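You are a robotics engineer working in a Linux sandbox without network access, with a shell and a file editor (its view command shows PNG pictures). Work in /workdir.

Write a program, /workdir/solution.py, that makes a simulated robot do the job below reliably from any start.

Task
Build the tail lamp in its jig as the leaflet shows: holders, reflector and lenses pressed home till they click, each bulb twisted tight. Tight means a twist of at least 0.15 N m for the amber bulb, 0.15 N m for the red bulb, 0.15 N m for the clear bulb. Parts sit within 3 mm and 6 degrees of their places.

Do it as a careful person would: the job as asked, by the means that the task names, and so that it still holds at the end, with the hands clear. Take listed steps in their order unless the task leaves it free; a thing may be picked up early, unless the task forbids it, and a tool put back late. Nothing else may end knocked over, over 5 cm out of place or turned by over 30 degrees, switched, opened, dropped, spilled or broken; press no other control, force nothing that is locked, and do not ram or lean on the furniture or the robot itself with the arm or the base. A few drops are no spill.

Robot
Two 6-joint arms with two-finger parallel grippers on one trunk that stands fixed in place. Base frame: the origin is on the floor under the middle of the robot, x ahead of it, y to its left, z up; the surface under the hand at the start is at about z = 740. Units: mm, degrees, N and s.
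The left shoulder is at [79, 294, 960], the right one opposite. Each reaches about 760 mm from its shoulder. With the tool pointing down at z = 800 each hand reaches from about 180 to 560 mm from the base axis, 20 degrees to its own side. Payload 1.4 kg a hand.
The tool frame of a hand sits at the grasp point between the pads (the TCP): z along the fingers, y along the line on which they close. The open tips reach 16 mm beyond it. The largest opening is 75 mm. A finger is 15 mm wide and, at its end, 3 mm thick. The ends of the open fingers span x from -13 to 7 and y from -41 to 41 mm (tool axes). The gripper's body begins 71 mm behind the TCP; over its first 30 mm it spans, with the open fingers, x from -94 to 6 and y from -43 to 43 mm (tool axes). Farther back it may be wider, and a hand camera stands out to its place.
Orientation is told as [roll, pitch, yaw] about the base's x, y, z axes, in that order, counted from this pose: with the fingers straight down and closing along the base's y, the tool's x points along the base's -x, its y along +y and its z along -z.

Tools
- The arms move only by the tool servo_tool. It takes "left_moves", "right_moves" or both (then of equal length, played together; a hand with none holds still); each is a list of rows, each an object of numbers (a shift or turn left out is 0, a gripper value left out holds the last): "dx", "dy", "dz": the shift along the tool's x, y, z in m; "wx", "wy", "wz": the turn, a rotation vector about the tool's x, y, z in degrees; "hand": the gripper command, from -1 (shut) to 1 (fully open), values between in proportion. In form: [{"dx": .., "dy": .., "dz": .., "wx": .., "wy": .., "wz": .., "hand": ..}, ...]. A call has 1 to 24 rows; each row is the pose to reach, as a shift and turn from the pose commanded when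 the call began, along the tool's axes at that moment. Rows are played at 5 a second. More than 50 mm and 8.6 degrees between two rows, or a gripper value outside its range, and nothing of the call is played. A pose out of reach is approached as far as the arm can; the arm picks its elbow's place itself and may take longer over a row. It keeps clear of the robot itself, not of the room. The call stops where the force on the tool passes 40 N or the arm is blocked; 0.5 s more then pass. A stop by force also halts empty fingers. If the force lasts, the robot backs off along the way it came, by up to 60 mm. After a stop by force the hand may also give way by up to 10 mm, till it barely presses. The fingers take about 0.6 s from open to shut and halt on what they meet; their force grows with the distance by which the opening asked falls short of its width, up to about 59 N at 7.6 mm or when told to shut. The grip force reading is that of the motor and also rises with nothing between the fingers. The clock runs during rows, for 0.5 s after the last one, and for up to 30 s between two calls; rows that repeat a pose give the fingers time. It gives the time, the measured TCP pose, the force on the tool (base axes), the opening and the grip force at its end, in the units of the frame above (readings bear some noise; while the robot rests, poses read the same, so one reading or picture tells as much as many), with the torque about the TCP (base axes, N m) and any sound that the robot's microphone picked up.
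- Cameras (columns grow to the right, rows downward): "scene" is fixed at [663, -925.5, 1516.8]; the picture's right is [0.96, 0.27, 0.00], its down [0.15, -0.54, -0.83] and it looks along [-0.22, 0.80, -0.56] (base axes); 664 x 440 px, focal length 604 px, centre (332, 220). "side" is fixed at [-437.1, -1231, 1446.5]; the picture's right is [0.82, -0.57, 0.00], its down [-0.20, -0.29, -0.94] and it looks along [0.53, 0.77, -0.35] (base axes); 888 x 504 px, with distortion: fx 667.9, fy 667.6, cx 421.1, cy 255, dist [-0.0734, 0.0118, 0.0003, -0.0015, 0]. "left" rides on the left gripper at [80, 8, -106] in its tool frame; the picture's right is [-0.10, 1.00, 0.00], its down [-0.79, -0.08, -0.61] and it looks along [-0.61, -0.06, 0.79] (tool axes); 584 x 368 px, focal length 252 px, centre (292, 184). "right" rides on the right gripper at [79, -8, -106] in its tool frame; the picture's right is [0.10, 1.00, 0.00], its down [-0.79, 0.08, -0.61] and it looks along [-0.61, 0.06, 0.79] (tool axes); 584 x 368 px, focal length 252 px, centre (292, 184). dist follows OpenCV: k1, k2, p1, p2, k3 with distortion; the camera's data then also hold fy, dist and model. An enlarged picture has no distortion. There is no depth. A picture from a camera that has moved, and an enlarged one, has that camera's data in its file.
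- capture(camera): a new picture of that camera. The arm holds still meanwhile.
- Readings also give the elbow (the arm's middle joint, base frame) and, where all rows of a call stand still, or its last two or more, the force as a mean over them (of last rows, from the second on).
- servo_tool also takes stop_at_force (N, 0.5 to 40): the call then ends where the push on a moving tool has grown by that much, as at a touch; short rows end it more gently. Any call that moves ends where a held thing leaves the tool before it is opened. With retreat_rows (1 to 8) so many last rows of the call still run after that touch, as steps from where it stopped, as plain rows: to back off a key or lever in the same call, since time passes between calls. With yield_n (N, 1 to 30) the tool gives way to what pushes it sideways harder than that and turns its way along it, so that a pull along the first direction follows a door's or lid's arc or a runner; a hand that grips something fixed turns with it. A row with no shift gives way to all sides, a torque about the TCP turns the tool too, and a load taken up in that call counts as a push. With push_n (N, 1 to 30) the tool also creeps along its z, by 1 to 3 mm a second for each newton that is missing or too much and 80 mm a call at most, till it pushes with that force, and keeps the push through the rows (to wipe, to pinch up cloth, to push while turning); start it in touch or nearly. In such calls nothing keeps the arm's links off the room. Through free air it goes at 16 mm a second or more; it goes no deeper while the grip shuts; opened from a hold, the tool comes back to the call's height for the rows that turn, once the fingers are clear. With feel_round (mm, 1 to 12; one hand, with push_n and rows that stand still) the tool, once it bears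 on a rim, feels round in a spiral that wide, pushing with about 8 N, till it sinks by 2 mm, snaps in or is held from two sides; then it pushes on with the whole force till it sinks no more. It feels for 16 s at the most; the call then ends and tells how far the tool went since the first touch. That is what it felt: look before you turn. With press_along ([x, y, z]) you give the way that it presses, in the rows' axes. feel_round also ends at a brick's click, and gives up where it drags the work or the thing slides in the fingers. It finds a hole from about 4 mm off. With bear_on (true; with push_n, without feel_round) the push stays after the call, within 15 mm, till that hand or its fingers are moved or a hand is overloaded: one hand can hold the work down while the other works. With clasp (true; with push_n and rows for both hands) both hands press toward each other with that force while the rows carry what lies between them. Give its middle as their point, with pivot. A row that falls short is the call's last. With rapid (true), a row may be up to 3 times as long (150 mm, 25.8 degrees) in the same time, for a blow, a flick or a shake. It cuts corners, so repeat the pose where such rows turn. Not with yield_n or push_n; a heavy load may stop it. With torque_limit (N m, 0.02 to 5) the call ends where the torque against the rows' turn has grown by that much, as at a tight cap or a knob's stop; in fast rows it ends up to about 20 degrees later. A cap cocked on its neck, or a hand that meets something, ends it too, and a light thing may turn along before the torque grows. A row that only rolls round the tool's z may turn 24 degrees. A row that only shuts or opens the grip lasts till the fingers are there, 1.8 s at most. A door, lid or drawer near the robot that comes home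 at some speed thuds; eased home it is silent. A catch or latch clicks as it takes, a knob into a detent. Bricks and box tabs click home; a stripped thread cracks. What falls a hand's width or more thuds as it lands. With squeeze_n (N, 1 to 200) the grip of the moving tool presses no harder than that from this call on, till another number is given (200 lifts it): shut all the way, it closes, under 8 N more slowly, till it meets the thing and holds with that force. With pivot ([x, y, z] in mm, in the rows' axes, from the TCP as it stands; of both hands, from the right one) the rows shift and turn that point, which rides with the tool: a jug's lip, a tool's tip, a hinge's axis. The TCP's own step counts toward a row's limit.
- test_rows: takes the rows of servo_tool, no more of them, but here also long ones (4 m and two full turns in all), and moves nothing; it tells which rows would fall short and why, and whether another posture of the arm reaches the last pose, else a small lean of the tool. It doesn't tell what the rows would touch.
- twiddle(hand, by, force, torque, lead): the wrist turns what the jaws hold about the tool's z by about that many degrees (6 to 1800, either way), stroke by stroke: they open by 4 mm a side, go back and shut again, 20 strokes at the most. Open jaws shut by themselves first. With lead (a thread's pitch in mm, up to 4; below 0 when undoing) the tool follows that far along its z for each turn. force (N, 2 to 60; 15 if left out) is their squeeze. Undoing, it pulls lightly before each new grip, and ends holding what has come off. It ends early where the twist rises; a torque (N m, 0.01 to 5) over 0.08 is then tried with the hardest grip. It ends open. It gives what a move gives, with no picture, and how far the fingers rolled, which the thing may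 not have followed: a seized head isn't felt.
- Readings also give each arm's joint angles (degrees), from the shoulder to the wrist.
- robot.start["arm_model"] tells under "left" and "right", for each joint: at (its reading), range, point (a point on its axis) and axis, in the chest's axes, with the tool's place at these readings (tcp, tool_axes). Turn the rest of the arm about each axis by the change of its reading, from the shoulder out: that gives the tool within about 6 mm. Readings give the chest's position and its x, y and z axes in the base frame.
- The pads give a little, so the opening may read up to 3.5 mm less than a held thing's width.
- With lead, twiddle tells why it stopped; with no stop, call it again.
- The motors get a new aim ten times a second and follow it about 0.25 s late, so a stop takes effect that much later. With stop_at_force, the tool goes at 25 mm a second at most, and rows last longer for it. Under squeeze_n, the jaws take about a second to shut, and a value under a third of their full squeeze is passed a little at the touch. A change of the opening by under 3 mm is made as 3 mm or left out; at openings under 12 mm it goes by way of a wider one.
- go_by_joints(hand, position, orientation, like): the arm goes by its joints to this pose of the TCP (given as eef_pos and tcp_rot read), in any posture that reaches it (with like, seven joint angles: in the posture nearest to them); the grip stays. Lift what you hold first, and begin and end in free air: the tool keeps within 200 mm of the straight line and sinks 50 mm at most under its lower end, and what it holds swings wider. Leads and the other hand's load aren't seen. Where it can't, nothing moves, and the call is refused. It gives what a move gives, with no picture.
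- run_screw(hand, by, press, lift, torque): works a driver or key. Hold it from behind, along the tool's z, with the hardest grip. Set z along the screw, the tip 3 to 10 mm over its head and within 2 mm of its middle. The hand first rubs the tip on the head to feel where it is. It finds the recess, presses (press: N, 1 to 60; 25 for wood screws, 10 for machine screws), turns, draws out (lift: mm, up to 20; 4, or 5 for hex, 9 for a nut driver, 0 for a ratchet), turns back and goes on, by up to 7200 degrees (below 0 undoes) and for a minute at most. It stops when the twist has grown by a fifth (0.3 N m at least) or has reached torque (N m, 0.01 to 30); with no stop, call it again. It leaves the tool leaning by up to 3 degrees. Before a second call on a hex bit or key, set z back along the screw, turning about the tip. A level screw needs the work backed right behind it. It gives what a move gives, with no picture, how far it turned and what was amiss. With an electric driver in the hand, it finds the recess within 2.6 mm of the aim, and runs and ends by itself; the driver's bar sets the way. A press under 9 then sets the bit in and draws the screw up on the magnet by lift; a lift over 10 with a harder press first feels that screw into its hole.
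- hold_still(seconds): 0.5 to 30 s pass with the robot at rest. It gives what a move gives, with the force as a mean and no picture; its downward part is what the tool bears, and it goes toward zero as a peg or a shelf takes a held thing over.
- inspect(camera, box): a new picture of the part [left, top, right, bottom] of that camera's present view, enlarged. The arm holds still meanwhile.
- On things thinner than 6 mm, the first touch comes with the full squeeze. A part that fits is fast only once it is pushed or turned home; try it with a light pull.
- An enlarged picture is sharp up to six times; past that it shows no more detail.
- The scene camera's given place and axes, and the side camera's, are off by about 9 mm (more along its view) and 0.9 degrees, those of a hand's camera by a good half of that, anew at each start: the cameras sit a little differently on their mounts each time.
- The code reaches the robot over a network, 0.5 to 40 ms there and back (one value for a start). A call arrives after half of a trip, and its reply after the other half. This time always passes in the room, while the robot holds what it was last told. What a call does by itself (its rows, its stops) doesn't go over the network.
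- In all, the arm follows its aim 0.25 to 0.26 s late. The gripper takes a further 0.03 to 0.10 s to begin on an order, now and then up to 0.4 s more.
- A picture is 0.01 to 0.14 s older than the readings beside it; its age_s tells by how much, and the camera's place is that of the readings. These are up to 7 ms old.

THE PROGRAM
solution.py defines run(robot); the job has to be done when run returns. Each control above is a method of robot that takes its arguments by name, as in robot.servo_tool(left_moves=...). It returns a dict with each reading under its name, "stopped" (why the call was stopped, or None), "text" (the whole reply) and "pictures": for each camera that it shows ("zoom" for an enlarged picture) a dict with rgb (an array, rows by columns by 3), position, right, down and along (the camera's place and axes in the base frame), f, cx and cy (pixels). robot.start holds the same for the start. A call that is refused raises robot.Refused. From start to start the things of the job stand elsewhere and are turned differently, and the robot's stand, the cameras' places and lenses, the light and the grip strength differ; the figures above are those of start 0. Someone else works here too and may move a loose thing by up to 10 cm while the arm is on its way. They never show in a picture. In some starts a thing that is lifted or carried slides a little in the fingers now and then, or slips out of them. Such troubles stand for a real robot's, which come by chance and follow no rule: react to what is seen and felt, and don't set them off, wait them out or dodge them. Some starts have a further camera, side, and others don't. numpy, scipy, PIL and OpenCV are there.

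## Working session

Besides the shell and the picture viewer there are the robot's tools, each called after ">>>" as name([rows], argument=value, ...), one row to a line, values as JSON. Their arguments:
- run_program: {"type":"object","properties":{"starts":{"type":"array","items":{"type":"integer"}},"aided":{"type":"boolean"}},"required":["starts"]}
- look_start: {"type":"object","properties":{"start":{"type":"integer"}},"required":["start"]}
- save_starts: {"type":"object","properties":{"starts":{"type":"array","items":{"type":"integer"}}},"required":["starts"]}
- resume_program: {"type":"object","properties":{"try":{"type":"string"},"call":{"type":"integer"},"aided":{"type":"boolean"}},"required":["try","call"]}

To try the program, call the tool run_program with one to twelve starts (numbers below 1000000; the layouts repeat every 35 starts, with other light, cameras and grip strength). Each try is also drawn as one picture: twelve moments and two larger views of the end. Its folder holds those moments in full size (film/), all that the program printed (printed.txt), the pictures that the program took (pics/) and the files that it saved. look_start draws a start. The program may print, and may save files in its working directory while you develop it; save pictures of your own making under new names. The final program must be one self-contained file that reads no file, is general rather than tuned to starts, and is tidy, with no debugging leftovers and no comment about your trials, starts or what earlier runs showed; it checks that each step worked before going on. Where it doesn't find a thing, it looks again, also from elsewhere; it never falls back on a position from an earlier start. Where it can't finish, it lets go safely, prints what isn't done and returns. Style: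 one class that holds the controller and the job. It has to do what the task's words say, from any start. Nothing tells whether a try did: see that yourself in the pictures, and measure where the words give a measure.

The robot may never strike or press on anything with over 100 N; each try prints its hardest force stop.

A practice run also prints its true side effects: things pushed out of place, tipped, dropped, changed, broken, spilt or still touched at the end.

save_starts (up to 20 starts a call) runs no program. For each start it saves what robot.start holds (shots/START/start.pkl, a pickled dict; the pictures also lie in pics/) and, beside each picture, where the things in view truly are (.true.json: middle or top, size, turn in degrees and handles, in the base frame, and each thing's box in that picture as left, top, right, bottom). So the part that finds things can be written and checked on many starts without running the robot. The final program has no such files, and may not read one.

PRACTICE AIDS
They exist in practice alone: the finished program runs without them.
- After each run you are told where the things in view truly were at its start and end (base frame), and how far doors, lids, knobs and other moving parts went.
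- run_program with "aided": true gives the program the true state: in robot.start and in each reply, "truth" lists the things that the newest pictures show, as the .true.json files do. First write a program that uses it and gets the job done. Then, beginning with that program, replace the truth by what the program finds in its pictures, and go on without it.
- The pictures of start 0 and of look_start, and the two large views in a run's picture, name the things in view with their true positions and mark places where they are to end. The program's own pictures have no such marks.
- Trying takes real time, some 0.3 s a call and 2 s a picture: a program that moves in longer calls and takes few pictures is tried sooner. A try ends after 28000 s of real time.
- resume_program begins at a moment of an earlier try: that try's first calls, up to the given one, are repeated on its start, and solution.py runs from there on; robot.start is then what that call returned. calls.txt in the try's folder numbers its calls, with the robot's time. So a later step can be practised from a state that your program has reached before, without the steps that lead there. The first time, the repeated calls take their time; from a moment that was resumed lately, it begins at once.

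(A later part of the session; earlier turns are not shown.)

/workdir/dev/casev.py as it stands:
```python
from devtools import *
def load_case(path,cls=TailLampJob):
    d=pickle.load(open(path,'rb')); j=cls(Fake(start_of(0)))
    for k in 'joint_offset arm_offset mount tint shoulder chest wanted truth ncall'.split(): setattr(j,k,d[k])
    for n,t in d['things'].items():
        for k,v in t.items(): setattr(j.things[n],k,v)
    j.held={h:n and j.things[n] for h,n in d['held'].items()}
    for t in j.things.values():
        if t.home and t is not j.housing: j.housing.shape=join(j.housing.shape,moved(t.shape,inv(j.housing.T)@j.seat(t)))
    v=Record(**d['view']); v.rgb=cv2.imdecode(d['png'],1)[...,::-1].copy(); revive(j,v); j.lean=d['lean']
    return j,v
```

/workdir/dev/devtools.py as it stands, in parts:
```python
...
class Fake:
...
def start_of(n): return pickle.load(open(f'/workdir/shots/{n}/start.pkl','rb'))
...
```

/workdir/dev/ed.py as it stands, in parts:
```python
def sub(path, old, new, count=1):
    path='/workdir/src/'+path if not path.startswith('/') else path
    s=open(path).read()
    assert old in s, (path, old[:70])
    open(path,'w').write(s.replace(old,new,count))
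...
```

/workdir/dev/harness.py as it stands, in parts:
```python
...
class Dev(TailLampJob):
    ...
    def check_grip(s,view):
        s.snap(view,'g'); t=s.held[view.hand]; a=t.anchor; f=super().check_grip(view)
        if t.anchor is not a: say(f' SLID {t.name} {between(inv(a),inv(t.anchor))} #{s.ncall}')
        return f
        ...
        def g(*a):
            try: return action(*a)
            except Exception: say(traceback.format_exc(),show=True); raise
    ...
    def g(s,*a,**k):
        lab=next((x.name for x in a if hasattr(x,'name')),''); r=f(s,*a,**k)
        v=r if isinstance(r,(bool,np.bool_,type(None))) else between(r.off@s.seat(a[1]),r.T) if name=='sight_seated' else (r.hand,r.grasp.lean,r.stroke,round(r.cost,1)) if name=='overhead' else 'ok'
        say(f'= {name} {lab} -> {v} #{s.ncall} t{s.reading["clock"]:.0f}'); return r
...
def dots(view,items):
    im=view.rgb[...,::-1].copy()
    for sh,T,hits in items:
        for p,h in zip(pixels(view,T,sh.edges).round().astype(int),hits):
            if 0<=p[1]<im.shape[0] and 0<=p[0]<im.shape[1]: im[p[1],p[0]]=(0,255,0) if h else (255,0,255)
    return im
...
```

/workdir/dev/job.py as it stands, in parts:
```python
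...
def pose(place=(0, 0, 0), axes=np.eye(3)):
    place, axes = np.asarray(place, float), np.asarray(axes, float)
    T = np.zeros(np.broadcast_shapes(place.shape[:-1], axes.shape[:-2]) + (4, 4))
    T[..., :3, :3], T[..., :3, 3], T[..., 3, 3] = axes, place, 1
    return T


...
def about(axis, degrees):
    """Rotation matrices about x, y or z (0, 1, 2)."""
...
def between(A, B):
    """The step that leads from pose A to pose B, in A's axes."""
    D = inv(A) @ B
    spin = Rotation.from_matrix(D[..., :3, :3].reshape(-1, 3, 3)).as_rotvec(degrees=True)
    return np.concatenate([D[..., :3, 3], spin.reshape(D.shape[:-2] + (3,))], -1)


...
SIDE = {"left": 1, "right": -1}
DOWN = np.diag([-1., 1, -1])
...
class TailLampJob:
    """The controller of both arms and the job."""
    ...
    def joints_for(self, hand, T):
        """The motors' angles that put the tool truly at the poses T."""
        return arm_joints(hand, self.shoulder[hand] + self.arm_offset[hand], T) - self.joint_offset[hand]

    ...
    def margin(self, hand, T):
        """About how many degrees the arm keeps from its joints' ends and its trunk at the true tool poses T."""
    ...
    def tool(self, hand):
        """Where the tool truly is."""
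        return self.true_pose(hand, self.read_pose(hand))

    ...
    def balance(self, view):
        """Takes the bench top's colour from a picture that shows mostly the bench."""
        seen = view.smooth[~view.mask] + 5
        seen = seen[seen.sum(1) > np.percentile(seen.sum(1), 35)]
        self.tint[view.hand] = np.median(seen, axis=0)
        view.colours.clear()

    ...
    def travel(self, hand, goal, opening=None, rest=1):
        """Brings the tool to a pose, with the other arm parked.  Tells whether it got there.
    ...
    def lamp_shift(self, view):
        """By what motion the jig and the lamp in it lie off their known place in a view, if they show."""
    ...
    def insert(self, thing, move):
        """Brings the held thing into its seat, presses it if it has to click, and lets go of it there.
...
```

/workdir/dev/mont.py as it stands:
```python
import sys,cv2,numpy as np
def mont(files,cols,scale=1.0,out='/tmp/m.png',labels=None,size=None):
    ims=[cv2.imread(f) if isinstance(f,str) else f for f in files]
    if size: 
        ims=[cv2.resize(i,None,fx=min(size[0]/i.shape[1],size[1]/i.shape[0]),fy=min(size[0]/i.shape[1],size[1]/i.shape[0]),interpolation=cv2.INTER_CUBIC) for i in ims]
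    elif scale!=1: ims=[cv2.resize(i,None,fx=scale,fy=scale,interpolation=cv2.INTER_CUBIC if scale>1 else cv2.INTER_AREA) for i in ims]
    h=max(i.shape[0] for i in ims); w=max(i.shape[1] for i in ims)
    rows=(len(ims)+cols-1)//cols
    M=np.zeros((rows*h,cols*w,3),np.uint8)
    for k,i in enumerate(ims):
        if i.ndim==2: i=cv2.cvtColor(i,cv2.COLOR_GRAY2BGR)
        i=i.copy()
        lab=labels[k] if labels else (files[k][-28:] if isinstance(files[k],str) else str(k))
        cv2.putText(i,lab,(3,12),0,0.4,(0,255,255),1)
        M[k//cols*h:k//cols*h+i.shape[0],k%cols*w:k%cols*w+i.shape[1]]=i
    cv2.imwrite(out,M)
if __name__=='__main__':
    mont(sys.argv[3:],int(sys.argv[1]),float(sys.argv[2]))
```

```bash
cd /workdir && cat src/70_seating.py src/80_job.py; cat dev/harness.py dev/full.py dev/sm.sh dev/res.sh dev/build.py
```

```text
    # ------------------------------------------------------------ seating the parts

    def lamp_shift(self, view):
        """By what motion the jig and the lamp in it lie off their known place in a view, if they show."""
        lamp = self.jig
        if self.housing.home:
            shape = join(lamp.shape, moved(self.housing.shape, inv(lamp.T) @ self.housing.T))
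            lamp = Record(**{**vars(lamp), "shape": shape, "members": [self.housing]})
        tools = self.links(view.hand, view.joints + np.eye(7, 6) * JOINT_PLAY)[0]
        J = between(lamp.T, tools[6] @ inv(tools[:6]) @ lamp.T)
        fit = self.refit(view, lamp, lamp.T, J.T @ J + np.diag(np.square([.8, .8, .8, .15, .15, .15])))
        return fit.T @ inv(lamp.T) if fit and fit.found > .5 else None

    def line_up(self, thing, hand):
        """The tool's pose that seats the held thing, as one picture shows both."""
        places = np.array([self.seat(thing), self.tool(hand) @ thing.grip])
        view = self.picture(hand, np.vstack(apply(places, thing.corners)), 2.2)
        self.check_grip(view)
        off = self.lamp_shift(view)
        if off is None:
            off = self.lamp_shift(self.picture(hand))
        return None if off is None else self.upright(hand, off @ places[0])

    def approach(self, thing, move):
        """Brings the held thing to just over its seat and gives the tool's pose that seats it."""
        hand, fit = move.hand, FITS[thing.kind]
        for _ in range(4):
            goal = self.line_up(thing, hand) if self.still_holds(hand) else None
            if goal is None or angle_between(goal[:3, 2], move.release[:3, 2]) > 14:
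                break
            miss = between(shift(z=fit.entry + 6) @ goal, self.tool(hand))
            if norm(miss[:3]) < 6 and norm(miss[3:]) < 5:
                return goal
            climb = goal[2, 3] + fit.hover - self.aim(hand)[2, 3]
            if climb > 8:
                self.rise(hand, climb)
            if not (self.steer(hand, shift(z=fit.hover) @ goal, 3) and self.steer(hand, shift(z=fit.entry + 6) @ goal, 3)):
                self.rise(hand, 12)
        return None

    def clicked(self):
        return any("snap" in line or "click" in line for line in self.heard)

    def press(self, hand, most):
        """Presses the held thing straight down, harder and harder, till it clicks."""
        start = self.aim(hand)
        self.jaws(hand, 0, FIRM)
        for load in range(10, most + 12, 4):
            if self.clicked() or self.force(hand)[2] > most or self.bear(hand, start, load):
                break

    def insert(self, thing, move):
        """Brings the held thing into its seat, presses it if it has to click, and lets go of it there.

        Where it stays on the rim, it is lined up anew and then tried a little to each side.  A bulb
        swings between the pads at such a touch, so it gets only one try from each grasp."""
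        hand, fit = move.hand, FITS[thing.kind]
        if not self.travel(hand, shift(z=fit.hover) @ move.release, rest=2):
            return False
        self.heard.clear()
        offsets = np.vstack([np.zeros((2, 3)), ring(fit.play, 0, n=4)[[1, 3, 0, 2]], np.zeros((1, 3)), ring(1.6 * fit.play, 0, n=4)])
        for attempt, (x, y, _) in enumerate(offsets[thing.tries - 1:thing.tries] if thing.kind == "bulb" else offsets):
            goal = self.approach(thing, move)
            if goal is None:
                break
            self.steer(hand, shift(x, y, fit.entry + 2.5) @ goal, 2.5)
            left = self.lower(hand, shift(x, y, fit.catch - 5) @ goal) + fit.catch - 5
            inside = left < (fit.entry + fit.catch) / 2
            if fit.press and (inside or left < 10):
                self.press(hand, fit.press)
            if self.still_holds(hand) and (self.clicked() or inside and (fit.entry > 10 or attempt > 5)):
                self.ease(hand)
                self.let_go(hand, fit.gap)
                thing.T = shift(z=fit.catch) @ self.seat(thing)
                return True
            self.steer(hand, shift(z=fit.entry + 6) @ goal, 4)
        self.rise(hand, fit.hover)
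        return False

    def sight_seated(self, view, thing, expected):
        """The fit of a thing that is expected in its seat, with the lamp's shift in that view, if both show."""
        off = self.lamp_shift(view)
        if off is None:
            return None
        for spread in ((1.2, 1.8, 1.5, 1), (3.5, 3, 7, 3)):
            fit = self.refit(view, thing, off @ expected, self.spread(thing, expected, *spread))
            if fit and fit.found > .55 and fit.colour > .3:
                fit.T, fit.off = self.untwisted(thing, fit.T, expected), off
                return fit
        return None

    def sightings_of(self, thing, expected):
        """The fits of a thing that is expected in its seat, from one side after the other."""
        hand = "left" if self.jig.T[1, 3] > 0 else "right"
        hand = min(SIDE, key=lambda h: (norm(self.aim(h)[:3, 3] - self.parking(h)[:3, 3]) < 60, h != hand))
        for yaw in (None, -60 * SIDE[hand], 40 * SIDE[hand]):
            view = self.look(hand, self.jig.T[:3, 3], 240, apply(self.jig.T, self.jig.corners), yaw, opening=FULL_OPEN)
            fit = self.sight_seated(view, thing, expected)
            if fit:
                yield fit

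    def check_housing(self):
        """Looks at the housing and notes whether it sits in the jig."""
        housing, housing.home = self.housing, False
        for fit in self.sightings_of(housing, self.jig.T):
            if np.less(self.apart(housing, fit.T, fit.off @ self.jig.T), (3, 2.5)).all():
                housing.T = self.jig.T @ step(between(fit.off @ self.jig.T, fit.T) * (.6, .6, 0, 0, 0, .6))
                housing.home = True
                break
        return housing.home

    def left_standing(self, thing):
        """Whether a part that was let go in its seat is still seen there, straight or not."""
        if thing is self.housing or thing.T is None or self.holder_of(thing) or self.apart(thing, thing.T, self.seat(thing))[0] > 12:
            return False
        fit = next(self.sightings_of(thing, thing.T), None)
        if fit and self.apart(thing, fit.T, fit.off @ self.seat(thing))[1] > 7:
            thing.T = inv(fit.off) @ fit.T
        return bool(fit)

    def overhead(self, thing, longest=0):
        """The easiest grasp from above of a seated thing, and how far it can turn clockwise from there."""
        relief, moves = self.relief(thing), []
        for hand in SIDE:
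            for grasp in (grasp for grasp in thing.grasps if abs(grasp.lean) <= 36 and grasp.seating < HOPELESS):
                poses = grasp.poses[::-1]
                cost = worst = self.tool_costs(hand, thing.T @ poses, grasp.width, relief) + abs(grasp.lean) / 12
                for k in range(longest // 15 + 1):
                    worst = np.maximum(worst, np.roll(cost, -k))
                    if k >= 2 or not longest:
                        moves.append(Record(hand=hand, grasp=grasp, grip=inv(poses[worst.argmin()]), skew=0,
                                            stroke=15 * k, cost=worst.min() + longest / (15 * k or 1)))
        return min(moves, key=lambda move: move.cost)

    def take_seated(self, thing, move):
        """Grips a thing that stands in its seat."""
        standing, opening = thing.T, min(move.grasp.width + 30, FULL_OPEN)
        if not self.travel(move.hand, shift(z=40) @ standing @ inv(move.grip), opening, 2):
            return False
        fit = self.sight_seated(self.picture(move.hand, self.surroundings(thing, 30)), thing, standing)
        if fit:
            thing.T = shift(*apply(fit.T, move.grasp.point) - apply(standing, move.grasp.point)) @ standing
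        return bool(fit) and self.take(thing, move, FIRM)

    def reseat(self, thing):
        """Takes a thing that stands in its seat with a straighter grasp, and seats it anew."""
        move = self.overhead(thing)
        move.release = self.seat(thing) @ inv(move.grip)
        return self.take_seated(thing, move) and self.insert(thing, move)

    def twist(self, hand, angles, **options):
        """Turns the held bulb clockwise.  The hand bears on it meanwhile, which keeps the holder from turning along."""
        axis = shift(*apply(self.aim(hand) @ self.held[hand].grip, (0, 0, GLOBE_Z)))
        return self.play(hand, axis @ turn(2, -np.array(angles)) @ inv(axis) @ self.aim(hand), None, 1, load=BEARING, **options)

    def tighten(self, bulb):
        """Twists a bulb that stands in its holder, stroke by stroke, till it is felt to bear the torque.

        A stop that comes before the thread can have run out has to be felt twice."""
        standing, turned = bulb.T, 0
        for _ in range(7):
            move = self.overhead(bulb, 165)
            if not self.take_seated(bulb, move):
                bulb.T = standing
                return False
            hand, start, torque = move.hand, self.tool(move.hand), 0
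            self.bear(hand, start, BEARING / 2)
            self.bear(hand, start, BEARING)
            if self.twist(hand, np.arange(5, move.stroke - 9, 5), torque_limit=TIGHT + .03):
                self.bear(hand, self.tool(hand), BEARING)
                for _ in range(10):
                    self.twist(hand, [.9])
                    torque = self.reading[hand + "_moment"][2] - WRIST_FRICTION
                    if torque > TIGHT + .02:
                        break
            turned += norm(between(start, self.tool(hand))[3:])
            self.ease(hand)
            self.let_go(hand)
            bulb.T = standing
            if torque >= TIGHT:
                if turned > 60:
                    return True
                turned = 60
        return False

    # ------------------------------------------------------------ the job

    def fetch(self, thing):
        """Gets a thing into a grasp that can seat it and gives that move.  A thing in the way only goes aside."""
        aside = thing.aside
        for _ in range(10):
            if not self.holder_of(thing):
                if aside and not thing.aside or not self.locate(thing):
                    break
                move = self.plan(thing)
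                if move.cost > HOPELESS or not self.pick(thing, move):
                    continue
            else:
                move = self.plan(thing)
            if move.final:
                return move
            self.set_down(thing, move)
        return None

    def on_jig(self, thing):
        corners = apply(inv(self.jig.T) @ thing.T, thing.corners)
        return (np.abs(corners[:, :2]) < self.jig.corners.max(0)[:2]).all(1).any()

    def clear_jig(self):
        """Moves aside what lies on the jig.  Tells whether it is then bare."""
        for _ in range(12):
            there = [t for t in self.loose() if t.T is not None and t.kind != "housing" and self.on_jig(t)]
            if not there:
                return True
            thing = max(there, key=lambda t: apply(t.T, t.corners)[:, 2].max())
            thing.aside = True
            self.fetch(thing)
        return False

    def install(self, thing):
        """Fetches, seats and fastens one part, and sees that it sits."""
        self.heard.clear()
        if not self.left_standing(thing):
            move = (thing is not self.housing or self.clear_jig()) and self.fetch(thing)
            if not move or not self.insert(thing, move):
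                return False
        if thing is self.housing:
            return self.check_housing()
        seat = self.seat(thing)
        if thing.kind == "bulb":
            fast = (self.apart(thing, thing.T, seat)[1] < 7 or self.reseat(thing)) and self.tighten(thing)
            seat = shift(z=-THREAD) @ seat
        else:
            fast = self.clicked() or self.reseat(thing) and self.clicked()
        if fast:
            self.housing.shape = join(self.housing.shape, moved(thing.shape, inv(self.housing.T) @ seat))
            thing.T, thing.home = None, True
            self.check_housing()
        return fast

    def lay_down(self, at_all_costs=False):
        """Puts what is still held on the bench, if it can be laid down properly or has to go."""
        for hand in SIDE:
            for _ in range(4):
                thing = self.held[hand]
                if thing:
                    thing.aside = True
                    move = self.plan(thing)
                    if move.cost < HOPELESS or at_all_costs:
                        self.set_down(thing, move)
                    thing.aside = False

    def attempt(self, action, *arguments):
        """Runs a step.  One that the robot refuses, or that can't be worked out from the pictures, has failed."""
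        try:
            return action(*arguments)
        except (self.robot.Refused, ValueError, IndexError) as trouble:
            print(f"{action.__name__} failed: {trouble}")
            for hand in SIDE:
                self.take_stock(hand, slack=True)
            return False

    def build(self, parts):
        """Installs the parts in their order; a part that fails is tried anew a few times."""
        while not all(thing.home for thing in parts):
            thing = next(thing for thing in parts if not thing.home)
            thing.tries += 1
            if thing.tries > 7:
                return
            if not self.attempt(self.install, thing):
                self.attempt(self.lay_down)
                if self.housing.home:
                    self.attempt(self.check_housing)
                if thing.tries > 1:
                    thing.rests = thing.all_rests

    def run(self):
        parts = sorted((t for t in self.things.values() if t.kind in FITS), key=lambda t: list(FITS).index(t.kind))
        if self.attempt(self.survey) or self.attempt(self.survey):
            self.build(parts)
        self.attempt(self.lay_down, True)
        for hand in SIDE:
            self.attempt(self.travel, hand, self.parking(hand))
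        undone = [thing.name for thing in parts if not thing.home]
        print("Not done: " + ", ".join(undone) if undone else "The tail lamp is built.")
from devtools import *
import os,traceback
LOG=open('log.txt','a',buffering=1)
def say(*a,show=False):
    print(*a,file=LOG)
    if show: print(*a)
class Dev(TailLampJob):
    truth={}; npic=0; ncall=0
    def call(s,name,**kw):
        r=super().call(name,**kw); s.ncall+=1
        for t in r.get('truth') or []: s.truth[t['name']]=t
        if name=='test_rows' and 'short' in r['text']: say('  test',r['text'][:120])
        if 'clock' in r and name not in('capture','inspect'):
            h='left' if 'left_moves' in kw or kw.get('hand')=='left' else 'right'
            o=' '.join(f'{k[:4]}{v}' for k,v in kw.items() if not k.endswith('_moves')); n=len(kw.get(h+'_moves',[]))
            extra=[l.replace('the force on the tool changed by as much as was asked; the commanded pose now lies on the row\'s line, as far','FORCE..')[:150] for l in r['text'].splitlines() if not l.startswith(('clock','left_','right_','chest','truth','left joints','right joints'))]
            extra=[l.split('..')[0] for l in extra]
            say(f"  #{s.ncall} t{r['clock']:.0f} {h[0]}{name if name!='servo_tool' else n} {o} at{s.tool(h)[:3,3]} F{np.array(r[h+'_wrist_force'])} M{r[h+'_moment'][2]} w{r[h+'_width']} g{r[h+'_grip_force']:.0f}",' | '.join(extra)[:400])
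        return r
    def refit(s,view,thing,T,cov,starts=3):
        f=super().refit(view,thing,T,cov,starts)
        if starts==1: return f
        tr=s.truth.get(NAMES.get(thing.name,thing.name))
        say(f' refit {thing.name}',None if not f else f"q{f.quality:.2f} found{f.found:.2f} col{f.colour:.2f} n{f.count} d{(apply(f.T,thing.middle)-apply(T,thing.middle))} rot{between(T,f.T)[3:]}",f'#{s.ncall}',f"true{tr['centre']} tilt{tr['tilt']} mine{apply(f.T,thing.middle)}" if tr and f else '')
        if f:
            view.items=getattr(view,'items',[])+[(Record(edges=f.points),f.T,f.hits)]; os.makedirs('ov',exist_ok=True); cv2.imwrite(f'ov/{s.ncall:03d}.png',dots(view,view.items))
        return f
    def snap(s,view,kind):
        os.makedirs('cases',exist_ok=True)
        d={k:getattr(s,k) for k in 'joint_offset arm_offset mount tint shoulder chest wanted truth ncall'.split()}
        d['view']={k:getattr(view,k) for k in 'hand f centre size width joints'.split()}; d['png']=cv2.imencode('.png',view.rgb)[1]
        d['things']={n:{k:getattr(t,k) for k in ('T','home','grip','anchor','width') if hasattr(t,k)} for n,t in s.things.items()}
        d['held']={h:t and t.name for h,t in s.held.items()}; d['lean']=s.held[view.hand].grasp.lean
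        pickle.dump(d,open(f'cases/{s.ncall:04d}{kind}.pkl','wb'))
    def check_grip(s,view):
        s.snap(view,'g'); t=s.held[view.hand]; a=t.anchor; f=super().check_grip(view)
        if t.anchor is not a: say(f' SLID {t.name} {between(inv(a),inv(t.anchor))} #{s.ncall}')
        return f
    def line_up(s,thing,hand):
        g=super().line_up(thing,hand); tr=s.truth.get(NAMES.get(thing.name,thing.name)); hs=s.truth.get('tail lamp housing')
        if g is None: say(' lineup None'); return g
        est=apply(s.aim(hand)*0+s.tool(hand)@thing.grip,thing.middle)-apply(g@thing.grip,thing.middle); msg=''
        if tr and hs and thing is not s.housing:
            frame=pose(np.array(hs['centre'])-(0,0,12),s.jig.T[:3,:3]); true=np.array(tr['centre'])-apply(frame@inv(s.housing.T)@s.seat(thing),thing.middle); msg=f"err{est-true} ttilt{tr['tilt']}"
        say(f" lineup {thing.name} est{est} tilt{angle_between((s.tool(hand)@thing.grip)[:3,2],(0,0,1)):.0f} {msg} #{s.ncall}"); return g
    def accept(s,thing,fit,least):
        ok=TailLampJob.accept(thing,fit,least); t=s.truth.get(NAMES.get(thing.name,thing.name))
        say(f' accept {thing.name} {ok}',None if not fit else f"q{fit.quality:.2f} at{apply(fit.T,thing.middle)} tilt{angle_between(fit.T[:3,2],(0,0,1)):.0f}", '' if not(t and fit) else f"err{apply(fit.T,thing.middle)-t['centre']} ttilt{t['tilt']}",f'#{s.ncall}')
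        return ok
    def lower(s,hand,goal,force=10):
        r=super().lower(hand,goal,force); say(f' lower left{r:.1f} {s.held[hand] and s.held[hand].name}'); return r
    def attempt(s,action,*a):
        def g(*a):
            try: return action(*a)
            except Exception: say(traceback.format_exc(),show=True); raise
        g.__name__=action.__name__
        return super().attempt(g,*a)
    def plan(s,thing):
        m=super().plan(thing); say(f" plan {thing.name} {m.hand} lean{m.grasp.lean} cost{m.cost:.1f} final={m.final} skew{getattr(m,'skew',0):.0f} to{m.release[:3,3]}"); return m
    def save(s,name='state.pkl'):
        pickle.dump({k:v for k,v in s.__dict__.items() if k not in('robot','reading')}|{'start':s.robot.start},open(name,'wb'))
    def restore(s,path):
        d=pickle.load(open(path,'rb')); st=d.pop('start'); fresh=s.things; s.__dict__.update(d); s.reading=s.robot.start
        for n,t in s.things.items():
            t.tries=0
            for k in ('all_rests','grasps')+(() if n=='housing' else ('shape','corners')):
                if hasattr(fresh[n],k): setattr(t,k,getattr(fresh[n],k))
        s.housing=s.things['housing']
        for t in s.things.values():
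            if t.home and t.T is not None and t is not s.housing: s.housing.shape=join(s.housing.shape,moved(t.shape,inv(s.housing.T)@t.T)); t.T=None
        real=s.robot
        class R:
            start=st
            def __getattr__(_,n): return getattr(real,n)
        s.robot=R()
    def install(s,thing):
        os.makedirs('st',exist_ok=True); s.save(f'st/{s.ncall}.pkl'); return super().install(thing)
def traced(name):
    f=getattr(Dev,name)
    def g(s,*a,**k):
        lab=next((x.name for x in a if hasattr(x,'name')),''); r=f(s,*a,**k)
        v=r if isinstance(r,(bool,np.bool_,type(None))) else between(r.off@s.seat(a[1]),r.T) if name=='sight_seated' else (r.hand,r.grasp.lean,r.stroke,round(r.cost,1)) if name=='overhead' else 'ok'
        say(f'= {name} {lab} -> {v} #{s.ncall} t{s.reading["clock"]:.0f}'); return r
    setattr(Dev,name,g)
for n in 'survey pick set_down insert sight_seated check_housing reseat left_standing tighten install clear_jig locate search overhead'.split(): traced(n)
def dots(view,items):
    im=view.rgb[...,::-1].copy()
    for sh,T,hits in items:
        for p,h in zip(pixels(view,T,sh.edges).round().astype(int),hits):
            if 0<=p[1]<im.shape[0] and 0<=p[0]<im.shape[1]: im[p[1],p[0]]=(0,255,0) if h else (255,0,255)
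    return im
def resumed(robot,path):
    d=pickle.load(open(path,'rb')); j=Dev(Fake(d['start'])); j.robot=robot; j.restore(path); return j
import sys
sys.path.insert(0,'/workdir/dev')
from harness import *
def run(robot):
    Dev(robot).run()
#!/bin/bash
# trouble summary of runs
for d in /workdir/runs/$1*; do echo "== $(basename $d) $(tail -n1 $d/printed.txt | cut -c1-80)"; python3 - $d <<'PY'
import sys,re
L=open(sys.argv[1]+'/log.txt').read().splitlines(); n=0; out=[]
for l in L:
    if l.startswith(' lineup'): n+=1
    if l.startswith('= insert'):
        if n>2: out.append(f"{l[2:].split(' ->')[0]} x{n}")
        n=0
    m=re.search(r'cost([\d.]+)',l)
    if l.startswith('= ') and re.search('-> False',l) and 'left_standing' not in l or 'SLID' in l or 'lineup None' in l or 'sight_seated' in l and 'None' in l: out.append(re.sub(r' t\d+$','',l.strip('= ')).replace(' -> False','!').replace(' -> None','!'))
    elif l.startswith(' plan') and float(m[1])>25: out.append(' '.join(l.split()[:6]))
    elif 'thud' in l: out.append('THUD '+l.split()[0])
    elif re.search('passed 40|blocked|left the tool|slip',l): out.append('STOP '+l.split()[0])
    elif 'Traceback' in l or 'Error' in l: out.append(l[:100])
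o=[]
for x in out:
    if not o or o[-1]!=x: o.append(x)
print('; '.join(o[:28]),'...' if len(o)>28 else '')
PY
done
#!/bin/bash
python3 /workdir/dev/build.py; sed "s/RUN/$1/;s/CALL/$2/" /workdir/dev/res.py > /workdir/solution.py
import glob
src=''.join(open(f).read() for f in sorted(glob.glob('/workdir/src/*.py')))
open('/workdir/dev/job.py','w').write(src)
```

```bash
cd /workdir && cp -r src src_bak3 && cat dev/devtools.py dev/ed.py dev/res.py dev/evalline.py && ls dev && ls runs | tail -20 && ls shots | head -50 | tr '\n' ' '
```

```text
import sys,pickle,time,cv2,numpy as np
sys.path.insert(0,'/workdir/dev')
from job import *
from mont import mont
from scipy.optimize import least_squares
np.set_printoptions(precision=1,suppress=True,linewidth=170)
def overlay(view,items,scale=1,mask=False):
    im=cv2.resize(view.rgb[...,::-1],None,fx=scale,fy=scale,interpolation=cv2.INTER_CUBIC)
    if mask:
        c,_=cv2.findContours(cv2.resize(view.mask.astype(np.uint8),im.shape[1::-1],interpolation=cv2.INTER_NEAREST),cv2.RETR_LIST,cv2.CHAIN_APPROX_NONE); cv2.drawContours(im,c,-1,(255,128,0),1)
    for shape,T in items:
        X,u,n,c=visible_edges(view,shape,inv(view.T)@T,np.zeros_like(view.mask))
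        for p in ((u+.5)*scale-.5).round().astype(int):
            if 0<=p[1]<im.shape[0] and 0<=p[0]<im.shape[1]: im[p[1],p[0]]=(255,0,255)
    return im
class Fake:
    def __init__(s,start): s.start=start
def start_of(n): return pickle.load(open(f'/workdir/shots/{n}/start.pkl','rb'))
import json,glob
def shot(f):
    p=json.load(open(f[:-3]+'json')); p['rgb']=cv2.imread(f)[...,::-1].copy(); return p
NAMES={'housing':'tail lamp housing','reflector':'red reflector','leaflet':'tail lamp leaflet','board':'bulb board',**{c+' holder':c+' bulb holder' for c in HOLDER_COLOURS}}
def revive(j,v):
    v.smooth=cv2.GaussianBlur(v.rgb.astype(np.float32),(0,0),.6+v.f/2000); v.colours={}; j.place_view(v); return v
def load(run,cls=None):
    d=pickle.load(open(f'/workdir/runs/{run}/data.pkl','rb')); j=(cls or TailLampJob)(Fake(d['start']))
    j.sightings,j.solved,j.jig.T,j.tint=[s for s in d['sightings'] if s.of_jig],np.resize(d['solved'],30)*(len(d['solved'])==30),d['jig'],d['tint']; j.solved=np.zeros(30); j.calibrate(); [j.sight_fingers(j.make_view(h,d['start']['pictures'][h],75.)) for h in SIDE]
    for v in d['views']+[v for _,v in d['close']]: revive(j,v)
    return j,d
def sub(path, old, new, count=1):
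    path='/workdir/src/'+path if not path.startswith('/') else path
    s=open(path).read()
    assert old in s, (path, old[:70])
    open(path,'w').write(s.replace(old,new,count))
def cut(path, a, b, new):
    path='/workdir/src/'+path if not path.startswith('/') else path
    s=open(path).read(); i=s.index(a); j=s.index(b,i) if b else len(s)
    open(path,'w').write(s[:i]+new+s[j:])
import sys
sys.path.insert(0,'/workdir/dev')
from harness import *
def run(robot):
    j=resumed(robot,'/workdir/runs/RUN/st/CALL.pkl'); Dev.survey=lambda s:True; j.run()
from casev import *
import multiprocessing as mp
class Off(TailLampJob):
    def play(s,*a,**k): return None
    def picture(s,*a,**k): return s.view
    def steer(s,*a,**k): return True
    def aim(s,hand): return s.view.T@inv(s.mount[hand])
    tool=aim
def one(a):
    path,perturb=a
    try: j,v=load_case(path,Off)
    except Exception as e: return None
    j.view=v; t=j.held[v.hand]; tr=j.truth.get(NAMES.get(t.name,t.name)); hs=j.truth.get('tail lamp housing')
    if t is j.housing or not j.housing.home or not tr or not hs or tr['tilt']>25: return None
    t.grasp=min(t.grasps,key=lambda g:abs(g.lean-j.lean))
    frame=pose(np.array(hs['centre'])-(0,0,12),j.jig.T[:3,:3]); true=np.array(tr['centre'])-apply(frame@inv(j.housing.T)@j.seat(t),t.middle)
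    if norm(true[:2])>20: return None
    if perturb:
        rng=np.random.default_rng(int(path[-9:-5])); tool=j.tool(v.hand); up=tool[2,:3]
        t.anchor=shift(*up*rng.uniform(4,22))@shift(*PAD)@turn(1,rng.normal(0,6))@shift(*-PAD)@t.anchor
    t0=time.process_time(); a0=t.anchor; j.check_grip(v); t1=time.process_time(); off=j.lamp_shift(v); t2=time.process_time()
    if off is None: return (path,t.kind,None)
    T=j.tool(v.hand)@t.grip
    est=apply(T,t.middle)-apply(off@j.seat(t),t.middle)
    return (path,t.kind,est-true,angle_between((inv(off)@T)[:3,2],(0,0,1))-tr['tilt'],t.anchor is not a0,t1-t0,t2-t1,true[2])
if __name__=='__main__':
    perturb='p' in sys.argv[1]; kinds=sys.argv[2].split(',') if len(sys.argv)>2 else None
    paths=sorted(glob.glob('/workdir/runs/02[6-9]*/cases/*g.pkl')+glob.glob('/workdir/runs/03*/cases/*g.pkl'))
    if kinds: paths=[p for p in paths if any(n and n.split()[-1] in kinds for n in pickle.load(open(p,'rb'))['held'].values())]
    with mp.Pool(2) as P: R=[r for r in P.map(one,[(p,perturb) for p in paths],4) if r]
    print('none',[r[0][14:-4] for r in R if r[2] is None]); R=[r for r in R if r[2] is not None]
    for k in FITS:
        Q=[r for r in R if r[1]==k]
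        if not Q: continue
        E=np.array([r[2] for r in Q]); xy=norm(E[:,:2],axis=1)
        print(k,len(Q),'xy med %.2f p90 %.2f max %.1f'%(np.median(xy),np.percentile(xy,90),xy.max()),'z mean %.1f sd %.1f'%(E[:,2].mean(),E[:,2].std()),'slid',sum(r[4] for r in Q),'cpu %.2f %.2f'%(np.mean([r[5] for r in Q]),np.mean([r[6] for r in Q])))
        print('   ',' '.join(f"{r[0][14:-5].replace('/cases/','#').replace('_start','s')}{r[2]}t{r[3]:.0f}{'S'*r[4]}" for r in Q if norm(r[2][:2])>2.6 or abs(r[2][2])>5 or abs(r[3])>7)[:1500])
__pycache__
abscal.py
abscal2.py
build.py
casev.py
colstat.py
devtools.py
ed.py
evalclose.py
evalfind.py
evalline.py
evalplan.py
fingercal.py
fr.py
fr2.py
fr3.py
fr4.py
full.py
geo.py
harness.py
jigcal.py
jigs.pkl
job.py
kfit.py
kin.py
list.py
mont.py
partcal.py
res.py
res.sh
shapefit.py
sm.sh
steps.py
025_start0
026_start0
026_start1
027_start0
027_start1
027_start4
028_start1
029_start0
029_start2
029_start3
029_start4
029_start5
029_start6
030_start3
031_start10
031_start2
031_start3
031_start7
031_start8
031_start9
0 1 10 11 12 13 14 15 16 17 18 19 2 20 21 22 23 24 25 26 27 28 29 3 30 31 32 33 34 4 5 6 7 8 9 
```

```bash
cd /workdir && cat dev/casev.py; python3 - <<'E'
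import sys; sys.path.insert(0,'dev')
from devtools import *
for n in (0,3,7,12,20):
    j=TailLampJob(Fake(start_of(n)))
    print(n,j.chest,j.shoulder)
    for h in SIDE:
        s=SIDE[h]
        for aside in (0,1,-1):
            print(h,aside,[round(float(j.margin(h,pose((x, s * (y + 40 * aside), 960), about(2, s * (yaw - 15 * aside)) @ DOWN))),1) for x,y,yaw in ((270, 330, 0), (440, 330, 0), (440, 80, -15), (290, 20, -15))])
E
grep -n "overlook" -A8 src_bak2/50_survey.py | head -40
```

```text
from devtools import *
def load_case(path,cls=TailLampJob):
    d=pickle.load(open(path,'rb')); j=cls(Fake(start_of(0)))
    for k in 'joint_offset arm_offset mount tint shoulder chest wanted truth ncall'.split(): setattr(j,k,d[k])
    for n,t in d['things'].items():
        for k,v in t.items(): setattr(j.things[n],k,v)
    j.held={h:n and j.things[n] for h,n in d['held'].items()}
    for t in j.things.values():
        if t.home and t is not j.housing: j.housing.shape=join(j.housing.shape,moved(t.shape,inv(j.housing.T)@j.seat(t)))
    v=Record(**d['view']); v.rgb=cv2.imdecode(d['png'],1)[...,::-1].copy(); revive(j,v); j.lean=d['lean']
    return j,v
0 [ -0.1   0.1 959.9] {'left': array([ 59.9, 300.1, 959.9]), 'right': array([  59.9, -299.9,  959.9])}
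left 0 [16.8, 5.8, -15.7, 9.7]
left 1 [17.1, 5.5, -4.6, 12.4]
left -1 [16.8, 6.3, -15.0, 6.5]
right 0 [16.8, 5.8, -15.7, 9.7]
right 1 [17.1, 5.5, -4.5, 12.4]
right -1 [16.8, 6.3, -15.0, 6.5]
3 [ -0.   0. 960.] {'left': array([ 60., 300., 960.]), 'right': array([  60., -300.,  960.])}
left 0 [16.8, 5.8, -15.7, 9.8]
left 1 [17.1, 5.6, -4.5, 12.4]
left -1 [16.8, 6.3, -15.0, 6.5]
right 0 [16.8, 5.8, -15.7, 9.8]
right 1 [17.1, 5.6, -4.5, 12.4]
right -1 [16.8, 6.3, -15.0, 6.5]
7 [  0.1   0.  960. ] {'left': array([ 60.1, 300. , 960. ]), 'right': array([  60.1, -300. ,  960. ])}
left 0 [16.8, 5.9, -15.7, 9.8]
left 1 [17.1, 5.6, -4.4, 12.4]
left -1 [16.8, 6.3, -15.0, 6.5]
right 0 [16.8, 5.9, -15.7, 9.8]
right 1 [17.1, 5.6, -4.4, 12.4]
right -1 [16.8, 6.3, -15.0, 6.5]
12 [ -0.1   0.1 960. ] {'left': array([ 59.9, 300.1, 960. ]), 'right': array([  59.9, -299.9,  960. ])}
left 0 [16.8, 5.8, -15.7, 9.7]
left 1 [17.1, 5.6, -4.5, 12.4]
left -1 [16.8, 6.3, -15.0, 6.5]
right 0 [16.8, 5.8, -15.7, 9.8]
right 1 [17.1, 5.6, -4.5, 12.4]
right -1 [16.8, 6.3, -15.0, 6.5]
20 [ -0.1   0.1 959.8] {'left': array([ 59.9, 300.1, 959.8]), 'right': array([  59.9, -299.9,  959.8])}
left 0 [16.9, 5.8, -15.7, 9.7]
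left 1 [17.0, 5.5, -4.6, 12.4]
left -1 [16.9, 6.2, -15.0, 6.4]
right 0 [16.9, 5.8, -15.8, 9.7]
right 1 [17.0, 5.5, -4.6, 12.4]
right -1 [16.9, 6.2, -15.0, 6.5]
20:    def overlook(self, hand):
21-        """Views from high above that cover an arm's side of the bench."""
22-        s, views = SIDE[hand], []
23-        for x, y, yaw in ((270, 330, 0), (440, 330, 0), (440, 80, -15), (290, 20, -15)):
24-            self.travel(hand, pose((x, s * y, 960), about(2, s * yaw) @ DOWN), 0, 2)
25-            views.append(self.picture(hand))
26-        return views
27-
28-    def get_bearings(self, hand):
--
30:        s, views = SIDE[hand], self.overlook(hand)
31-        self.balance(views[2])
32-        self.sight_jig(views)
33-        for view in views:
34-            self.place_view(view)
35-        if self.things["leaflet"].T is None:
36-            self.find_leaflet(views)
37-        for distance, yaw, pitch, roll in ((330, 0, 15, 0), (290, 45, 10, 0), (250, 10, -15, 20),
38-                                           (240, -10, 20, -20), (290, -50, 0, 0), (210, -10, 0, 0)):
--
103:            views += self.overlook(hand)
104-            if self.accept(thing, self.find(thing, views, slack=2), .4):
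105-                return True
106-        return self.accept(thing, self.find(thing, views, slack=4, tries=10), .1)
```

```bash
cd /workdir && python3 - <<'E'
import sys; sys.path.insert(0,'dev')
from devtools import *
j=TailLampJob(Fake(start_of(0))); h='left'; s=1
for x,y,z,yaw,p in ((440,80,960,-15,0),(400,80,960,-15,0),(380,80,960,-15,0),(400,80,950,-15,-10),(420,80,940,-15,-10),(420,80,950,-15,-12),(440,330,960,0,0),(420,330,960,0,-6),(430,330,950,0,-6),(290,20,960,-15,0),(280,40,960,-15,0)):
    print((x,y,z,yaw,p),[round(float(j.margin(h,pose((x, s * (y + 40 * a), z), about(2, s * (yaw - 15 * a)) @ about(1,p)@ DOWN))),1) for a in (0,1,-1)], j.joints_for(h,pose((x,y,z),about(2,yaw)@about(1,p)@DOWN)))
E
grep -n "" runs/029_start4/log.txt | head -12; echo; head -30 runs/031_start2/log.txt
```

```text
(440, 80, 960, -15, 0) [-15.7, -4.6, -15.0] [ 28.7  62.5  13.8 103.7  90.   13.7]
(400, 80, 960, -15, 0) [1.1, 5.1, -4.3] [31.2 42.8 50.3 86.9 90.  16.2]
(380, 80, 960, -15, 0) [4.9, 8.1, 1.0] [32.6 37.2 59.6 83.1 90.  17.6]
(400, 80, 950, -15, -10) [19.7, 22.6, 14.5] [32.3 30.6 71.5 68.3 93.  17.1]
(420, 80, 940, -15, -10) [19.5, 22.7, 13.9] [30.9 35.  66.9 68.5 92.7 15.7]
(420, 80, 950, -15, -12) [20.4, 23.5, 14.5] [31.1 32.9 67.9 67.6 93.3 15.8]
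(440, 330, 960, 0, 0) [5.8, 5.5, 6.3] [-4.  35.8 62.  82.2 90.  -4. ]
(420, 330, 960, 0, -6) [17.1, 16.2, 17.1] [-4.4 24.1 79.1 70.9 89.5 -4.4]
(430, 330, 950, 0, -6) [18.3, 17.4, 18.3] [-4.3 26.5 77.9 69.7 89.5 -4.3]
(290, 20, 960, -15, 0) [9.7, 12.4, 6.5] [46.9 28.8 73.  78.3 90.  31.9]
(280, 40, 960, -15, 0) [12.1, 14.2, 9.6] [46.  23.5 80.6 75.9 90.  31. ]
1:  #2 t2 r3  at[ 237.  -329.7  994.8] F[ 1.1 -0.5  1. ] M-0.02 w74.9 g0 
2:  #4 t4 l5  at[268.8 330.3 960.3] F[1.6 0.3 0.9] M-0.02 w0.0 g44 
3:  #7 t6 l10  at[440.2 329.9 958.8] F[-2.5 -0.3 -1.7] M0.0 w0.0 g45 
4:  test left hand would fall short: row 3, 4, 5, 6, 7, 8, 9 (row 3: joint 4 at its end (1 is at the shoulder); short by 11.0 mm 
5:  test left hand would fall short: row 3, 4, 5, 6, 7, 8, 9 (row 3: joint 4 at its end (1 is at the shoulder); short by 11.0 mm 
6:  test left hand would fall short: row 3, 4, 5, 6, 7, 8, 9 (row 3: joint 4 at its end (1 is at the shoulder); short by 11.0 mm 
7:  test left hand would fall short: row 3, 4, 5, 6, 7, 8, 9 (row 3: joint 4 at its end (1 is at the shoulder); short by 11.0 mm 
8:  test left hand would fall short: row 3, 4, 5, 6, 7, 8, 9 (row 3: joint 4 at its end (1 is at the shoulder); short by 11.0 mm 
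9:  test left hand would fall short: row 3, 4, 5, 6, 7, 8, 9 (row 3: joint 4 at its end (1 is at the shoulder); short by 11.0 mm 
10:  test left hand would fall short: row 9 (row 9: joint 4 at its end (1 is at the shoulder); short by 41.0 mm and 0.0 degrees; n
11:  test left hand would fall short: row 9 (row 9: joint 4 at its end (1 is at the shoulder); short by 41.0 mm and 0.0 degrees; n
12:  #19 t10 l13  at[290.5  18.7 962.2] F[ 1.8 -0.5 -0.5] M0.0 w0.0 g44 

  #2 t3 r8  at[ 265.  -329.7  995.3] F[0.4 0.1 1. ] M0.02 w74.9 g0 
  #4 t5 l9  at[269.8 331.2 961.9] F[ 0.2 -0.7  0.7] M0.02 w0.0 g38 
  #7 t8 l10  at[440.5 330.3 957. ] F[-2.6 -0.4 -0.7] M-0.03 w0.0 g38 
  test left hand would fall short: row 3, 4, 5, 6, 7, 8, 9 (row 3: joint 4 at its end (1 is at the shoulder); short by 11.0 mm 
  test left hand would fall short: row 3, 4, 5, 6, 7, 8, 9 (row 3: joint 4 at its end (1 is at the shoulder); short by 11.0 mm 
  test left hand would fall short: row 3, 4, 5, 6, 7, 8, 9 (row 3: joint 4 at its end (1 is at the shoulder); short by 11.0 mm 
  test left hand would fall short: row 3, 4, 5, 6, 7, 8, 9 (row 3: joint 4 at its end (1 is at the shoulder); short by 11.0 mm 
  test left hand would fall short: row 3, 4, 5, 6, 7, 8, 9 (row 3: joint 4 at its end (1 is at the shoulder); short by 11.0 mm 
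  test left hand would fall short: row 3, 4, 5, 6, 7, 8, 9 (row 3: joint 4 at its end (1 is at the shoulder); short by 11.0 mm 
  test left hand would fall short: row 9 (row 9: joint 4 at its end (1 is at the shoulder); short by 38.0 mm and 0.0 degrees; n
  test left hand would fall short: row 9 (row 9: joint 4 at its end (1 is at the shoulder); short by 38.0 mm and 0.0 degrees; n
  test left hand would fall short: row 3, 4 (row 3: joint 4 at its end (1 is at the shoulder); short by 11.0 mm and 1.0 degrees
  test left hand would fall short: row 3, 4 (row 3: joint 4 at its end (1 is at the shoulder); short by 11.0 mm and 1.0 degrees
  test left hand would fall short: row 3, 4 (row 3: joint 4 at its end (1 is at the shoulder); short by 11.0 mm and 1.0 degrees
  test left hand would fall short: row 3, 4 (row 3: joint 4 at its end (1 is at the shoulder); short by 11.0 mm and 1.0 degrees
  test left hand would fall short: row 3, 4 (row 3: joint 4 at its end (1 is at the shoulder); short by 11.0 mm and 1.0 degrees
  test left hand would fall short: row 3, 4 (row 3: joint 4 at its end (1 is at the shoulder); short by 11.0 mm and 1.0 degrees
  #24 t10 l7  at[401.4 235.4 979.7] F[-0.9 -2.  -1.2] M-0.01 w0.0 g38 
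  test left hand would fall short: row 4, 5, 6, 7, 8, 9, 10 (row 4: joint 4 at its end (1 is at the shoulder); short by 20.0 mm
  test left hand would fall short: row 4, 5, 6, 7, 8, 9, 10 (row 4: joint 4 at its end (1 is at the shoulder); short by 20.0 mm
  test left hand would fall short: row 4, 5, 6, 7, 8, 9, 10 (row 4: joint 4 at its end (1 is at the shoulder); short by 20.0 mm
  test left hand would fall short: row 4, 5, 6, 7, 8, 9, 10 (row 4: joint 4 at its end (1 is at the shoulder); short by 20.0 mm
  test left hand would fall short: row 4, 5, 6, 7, 8, 9, 10 (row 4: joint 4 at its end (1 is at the shoulder); short by 20.0 mm
  test left hand would fall short: row 4, 5, 6, 7, 8, 9, 10 (row 4: joint 4 at its end (1 is at the shoulder); short by 20.0 mm
  test left hand would fall short: row 7 (row 7: joint 4 at its end (1 is at the shoulder); short by 39.0 mm and 0.0 degrees; n
  test left hand would fall short: row 7 (row 7: joint 4 at its end (1 is at the shoulder); short by 39.0 mm and 0.0 degrees; n
  test left hand would fall short: row 4, 5 (row 4: joint 4 at its end (1 is at the shoulder); short by 20.0 mm and 1.0 degrees
  test left hand would fall short: row 4, 5 (row 4: joint 4 at its end (1 is at the shoulder); short by 20.0 mm and 1.0 degrees
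  test left hand would fall short: row 4, 5 (row 4: joint 4 at its end (1 is at the shoulder); short by 20.0 mm and 1.0 degrees
  test left hand would fall short: row 4, 5 (row 4: joint 4 at its end (1 is at the shoulder); short by 20.0 mm and 1.0 degrees
```

```bash
cd /workdir/dev && sed -i "s/cv2.imdecode(d\['png'\],1)\[...,::-1\].copy()/cv2.imdecode(d['png'],1)/" casev.py && python3 - <<'E'
from ed import *
sub('50_survey.py','''        for x, y, yaw in ((270, 330, 0), (440, 330, 0), (440, 80, -15), (290, 20, -15)):
            self.travel(hand, pose((x, s * (y + 40 * aside), 960), about(2, s * (yaw - 15 * aside)) @ DOWN), 0, 2)''','''        for x, y, yaw, pitch in ((270, 330, 0, 0), (430, 330, 0, -2), (405, 80, -15, -8), (280, 40, -15, 0)):
            axes = about(2, s * (yaw - 15 * aside)) @ about(1, pitch) @ DOWN
            self.travel(hand, pose((x, s * (y + 40 * aside), 960), axes), 0, 2)''')
sub('50_survey.py','self.balance(views[2])','self.balance(views[1])')
E
python3 build.py; time OMP_NUM_THREADS=1 python3 evalline.py n
```

```text
none ['031_start3/cases/0763g', '031_start7/cases/0562g']
holder 89 xy med 1.02 p90 1.92 max 2.7 z mean 0.1 sd 0.9 slid 0 cpu 0.09 0.11
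    031s3#0217[2.7 0.1 0.9]t-0
bulb 92 xy med 1.14 p90 2.73 max 129.1 z mean -0.1 sd 1.8 slid 3 cpu 0.09 0.32
    026s0#0371[5.  3.4 2.7]t29S 026s0#0374[6.2 3.7 2. ]t35S 026s1#0259[ 2.5  1.  -0.9]t-1 026s1#0323[ 1.2  0.8 -0. ]t7S 029s0#0280[-0.   1.2 -0.3]t-16 029s2#0479[ 0.7  0.2 -1.6]t-16 029s2#0585[-120.5  -46.3   15.3]t80 029s3#0576[ 2.5 -0.7 -1.3]t-2 031s10#0347[ 2.7  0.2 -0.4]t0 031s2#0500[-2.8 -0.   0.1]t2 031s3#0340[ 2.9 -0.2 -0.3]t-1 031s3#0498[ 2.4 -1.  -0.5]t-2 031s7#0307[ 2.7 -0.5 -0.5]t-1 031s7#0354[ 2.7  0.8 -0.4]t-0 031s9#0460[-0.5 -4.9 -0. ]t-0 031s9#0463[-1.  -4.2 -0.2]t-1 031s9#0497[-0.2 -3.  -0.7]t0
reflector 45 xy med 1.03 p90 4.59 max 8.7 z mean 0.4 sd 2.6 slid 8 cpu 0.16 0.26
    029s3#0689[-2.3 -4.7  5.7]t3S 029s3#0705[-2.6 -8.3 -1.5]t31S 029s4#0503[0.4 2.5 5.2]t1 029s6#0398[0.2 1.  5.5]t-1 029s6#0403[-0.4  1.1  5.7]t-0 031s2#0547[ 0.5 -4.2  5.3]t2 031s2#0564[ 1.5  4.  -7.7]t27S 031s2#0590[0.5 2.7 5.7]t28S 031s7#0474[ 1.6 -7.   0.7]t-0 031s7#0486[ 0.5 -5.3 -1.9]t-8 031s7#0490[ 0.8 -4.7 -2.2]t-8 031s7#0511[ 1.8  4.  -0.2]t46S 031s7#0526[ 0.8 -3.9 -2.2]t-8 031s7#0538[ 0.7 -4.  -2.4]t-7 031s7#0550[ 1.6 -3.6  0. ]t2
lens 66 xy med 1.41 p90 2.55 max 7.2 z mean 0.8 sd 4.3 slid 2 cpu 0.07 0.21
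    029s4#0598[-0.  -3.7 -0.8]t-1 029s4#0609[ 3.6 -0.3  2.3]t1 029s6#0487[ 0.6 -3.  -1.1]t2 031s2#0683[-0.2  2.7  0.9]t2 031s3#0685[-0.7  7.2 -6.8]t23S 031s3#0723[2.1 1.7 0.7]t0 031s3#0808[-0.3  3.5  0.7]t1 031s7#0590[ 0.1 -0.1 14.9]t0 031s7#0595[-0.6  0.3 16.7]t2 031s7#0602[ 0.3 -0.2 17.7]t-2 031s7#0609[ 0.2 -1.1 16.7]t-1 031s9#0576[-1.   0.5  7.2]t37S
real	1m52.655s
user	3m39.868s
sys	0m1.808s
```

```bash
cd /workdir/dev && cat > showcase.py <<'E'
from evalline import *
import harness
class Show(Off):
    def refit(s,view,thing,T,cov,starts=3):
        f=super().refit(view,thing,T,cov,starts)
        if f: s.fits=getattr(s,'fits',[])+[(thing.name,f,T)]
        return f
ims=[]
for a in sys.argv[1:]:
    run,call=a.split('#'); r,st=run.split('s'); p=f'/workdir/runs/{r}_start{st}/cases/{int(call):04d}g.pkl'
    j,v=load_case(p,Show); j.view=v; t=j.held[v.hand]; t.grasp=min(t.grasps,key=lambda g:abs(g.lean-j.lean))
    j.check_grip(v); off=j.lamp_shift(v)
    for n,f,T in j.fits[:1]+j.fits[-1:]: print(a,n,f'found{f.found:.2f} n{f.count} col{f.colour:.2f}',between(T,f.T))
    f=j.fits[-1][1]; g=j.refit(v,t,j.tool(v.hand)@t.grip,np.eye(6)*1e-3,1)
    im=harness.dots(v,[(Record(edges=f.points),f.T,f.hits)]+([(Record(edges=g.points),g.T,g.hits)] if g else []))
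    cv2.imwrite(f'/tmp/c{len(ims)}.png',im); ims.append(f'/tmp/c{len(ims)}.png')
import subprocess
subprocess.run(['python3','mont.py','2','1.4']+ims)
E
OMP_NUM_THREADS=1 python3 showcase.py 031s7#474 031s7#486 029s3#689 029s6#398
```

```text
031s7#474 reflector found0.55 n168 col0.66 [-3.8 -0.   0.   0.3  0.8 -0. ]
031s7#474 jig found0.55 n908 col0.82 [-3.  -0.3 -0.4 -0.4  1.1  0.1]
031s7#486 reflector found0.63 n172 col0.72 [-2.3  0.4 -2.   0.2  0.9 -0.4]
031s7#486 jig found0.56 n877 col0.80 [-4.8 -1.1  1.  -0.3  1.1  0.3]
029s3#689 reflector found0.70 n158 col0.71 [ 0.7 -0.5  2.4 -0.1  0.5  0.1]
029s3#689 jig found0.78 n639 col0.83 [ 2.   0.8 -0.7 -0.5  1.3 -0. ]
029s6#398 reflector found0.70 n158 col0.60 [ 1.3  0.5  2.3 -0.4 -0.7  0.5]
029s6#398 jig found0.73 n636 col0.86 [ 1.8  0.8 -0.6 -0.2  0.9  0. ]
```

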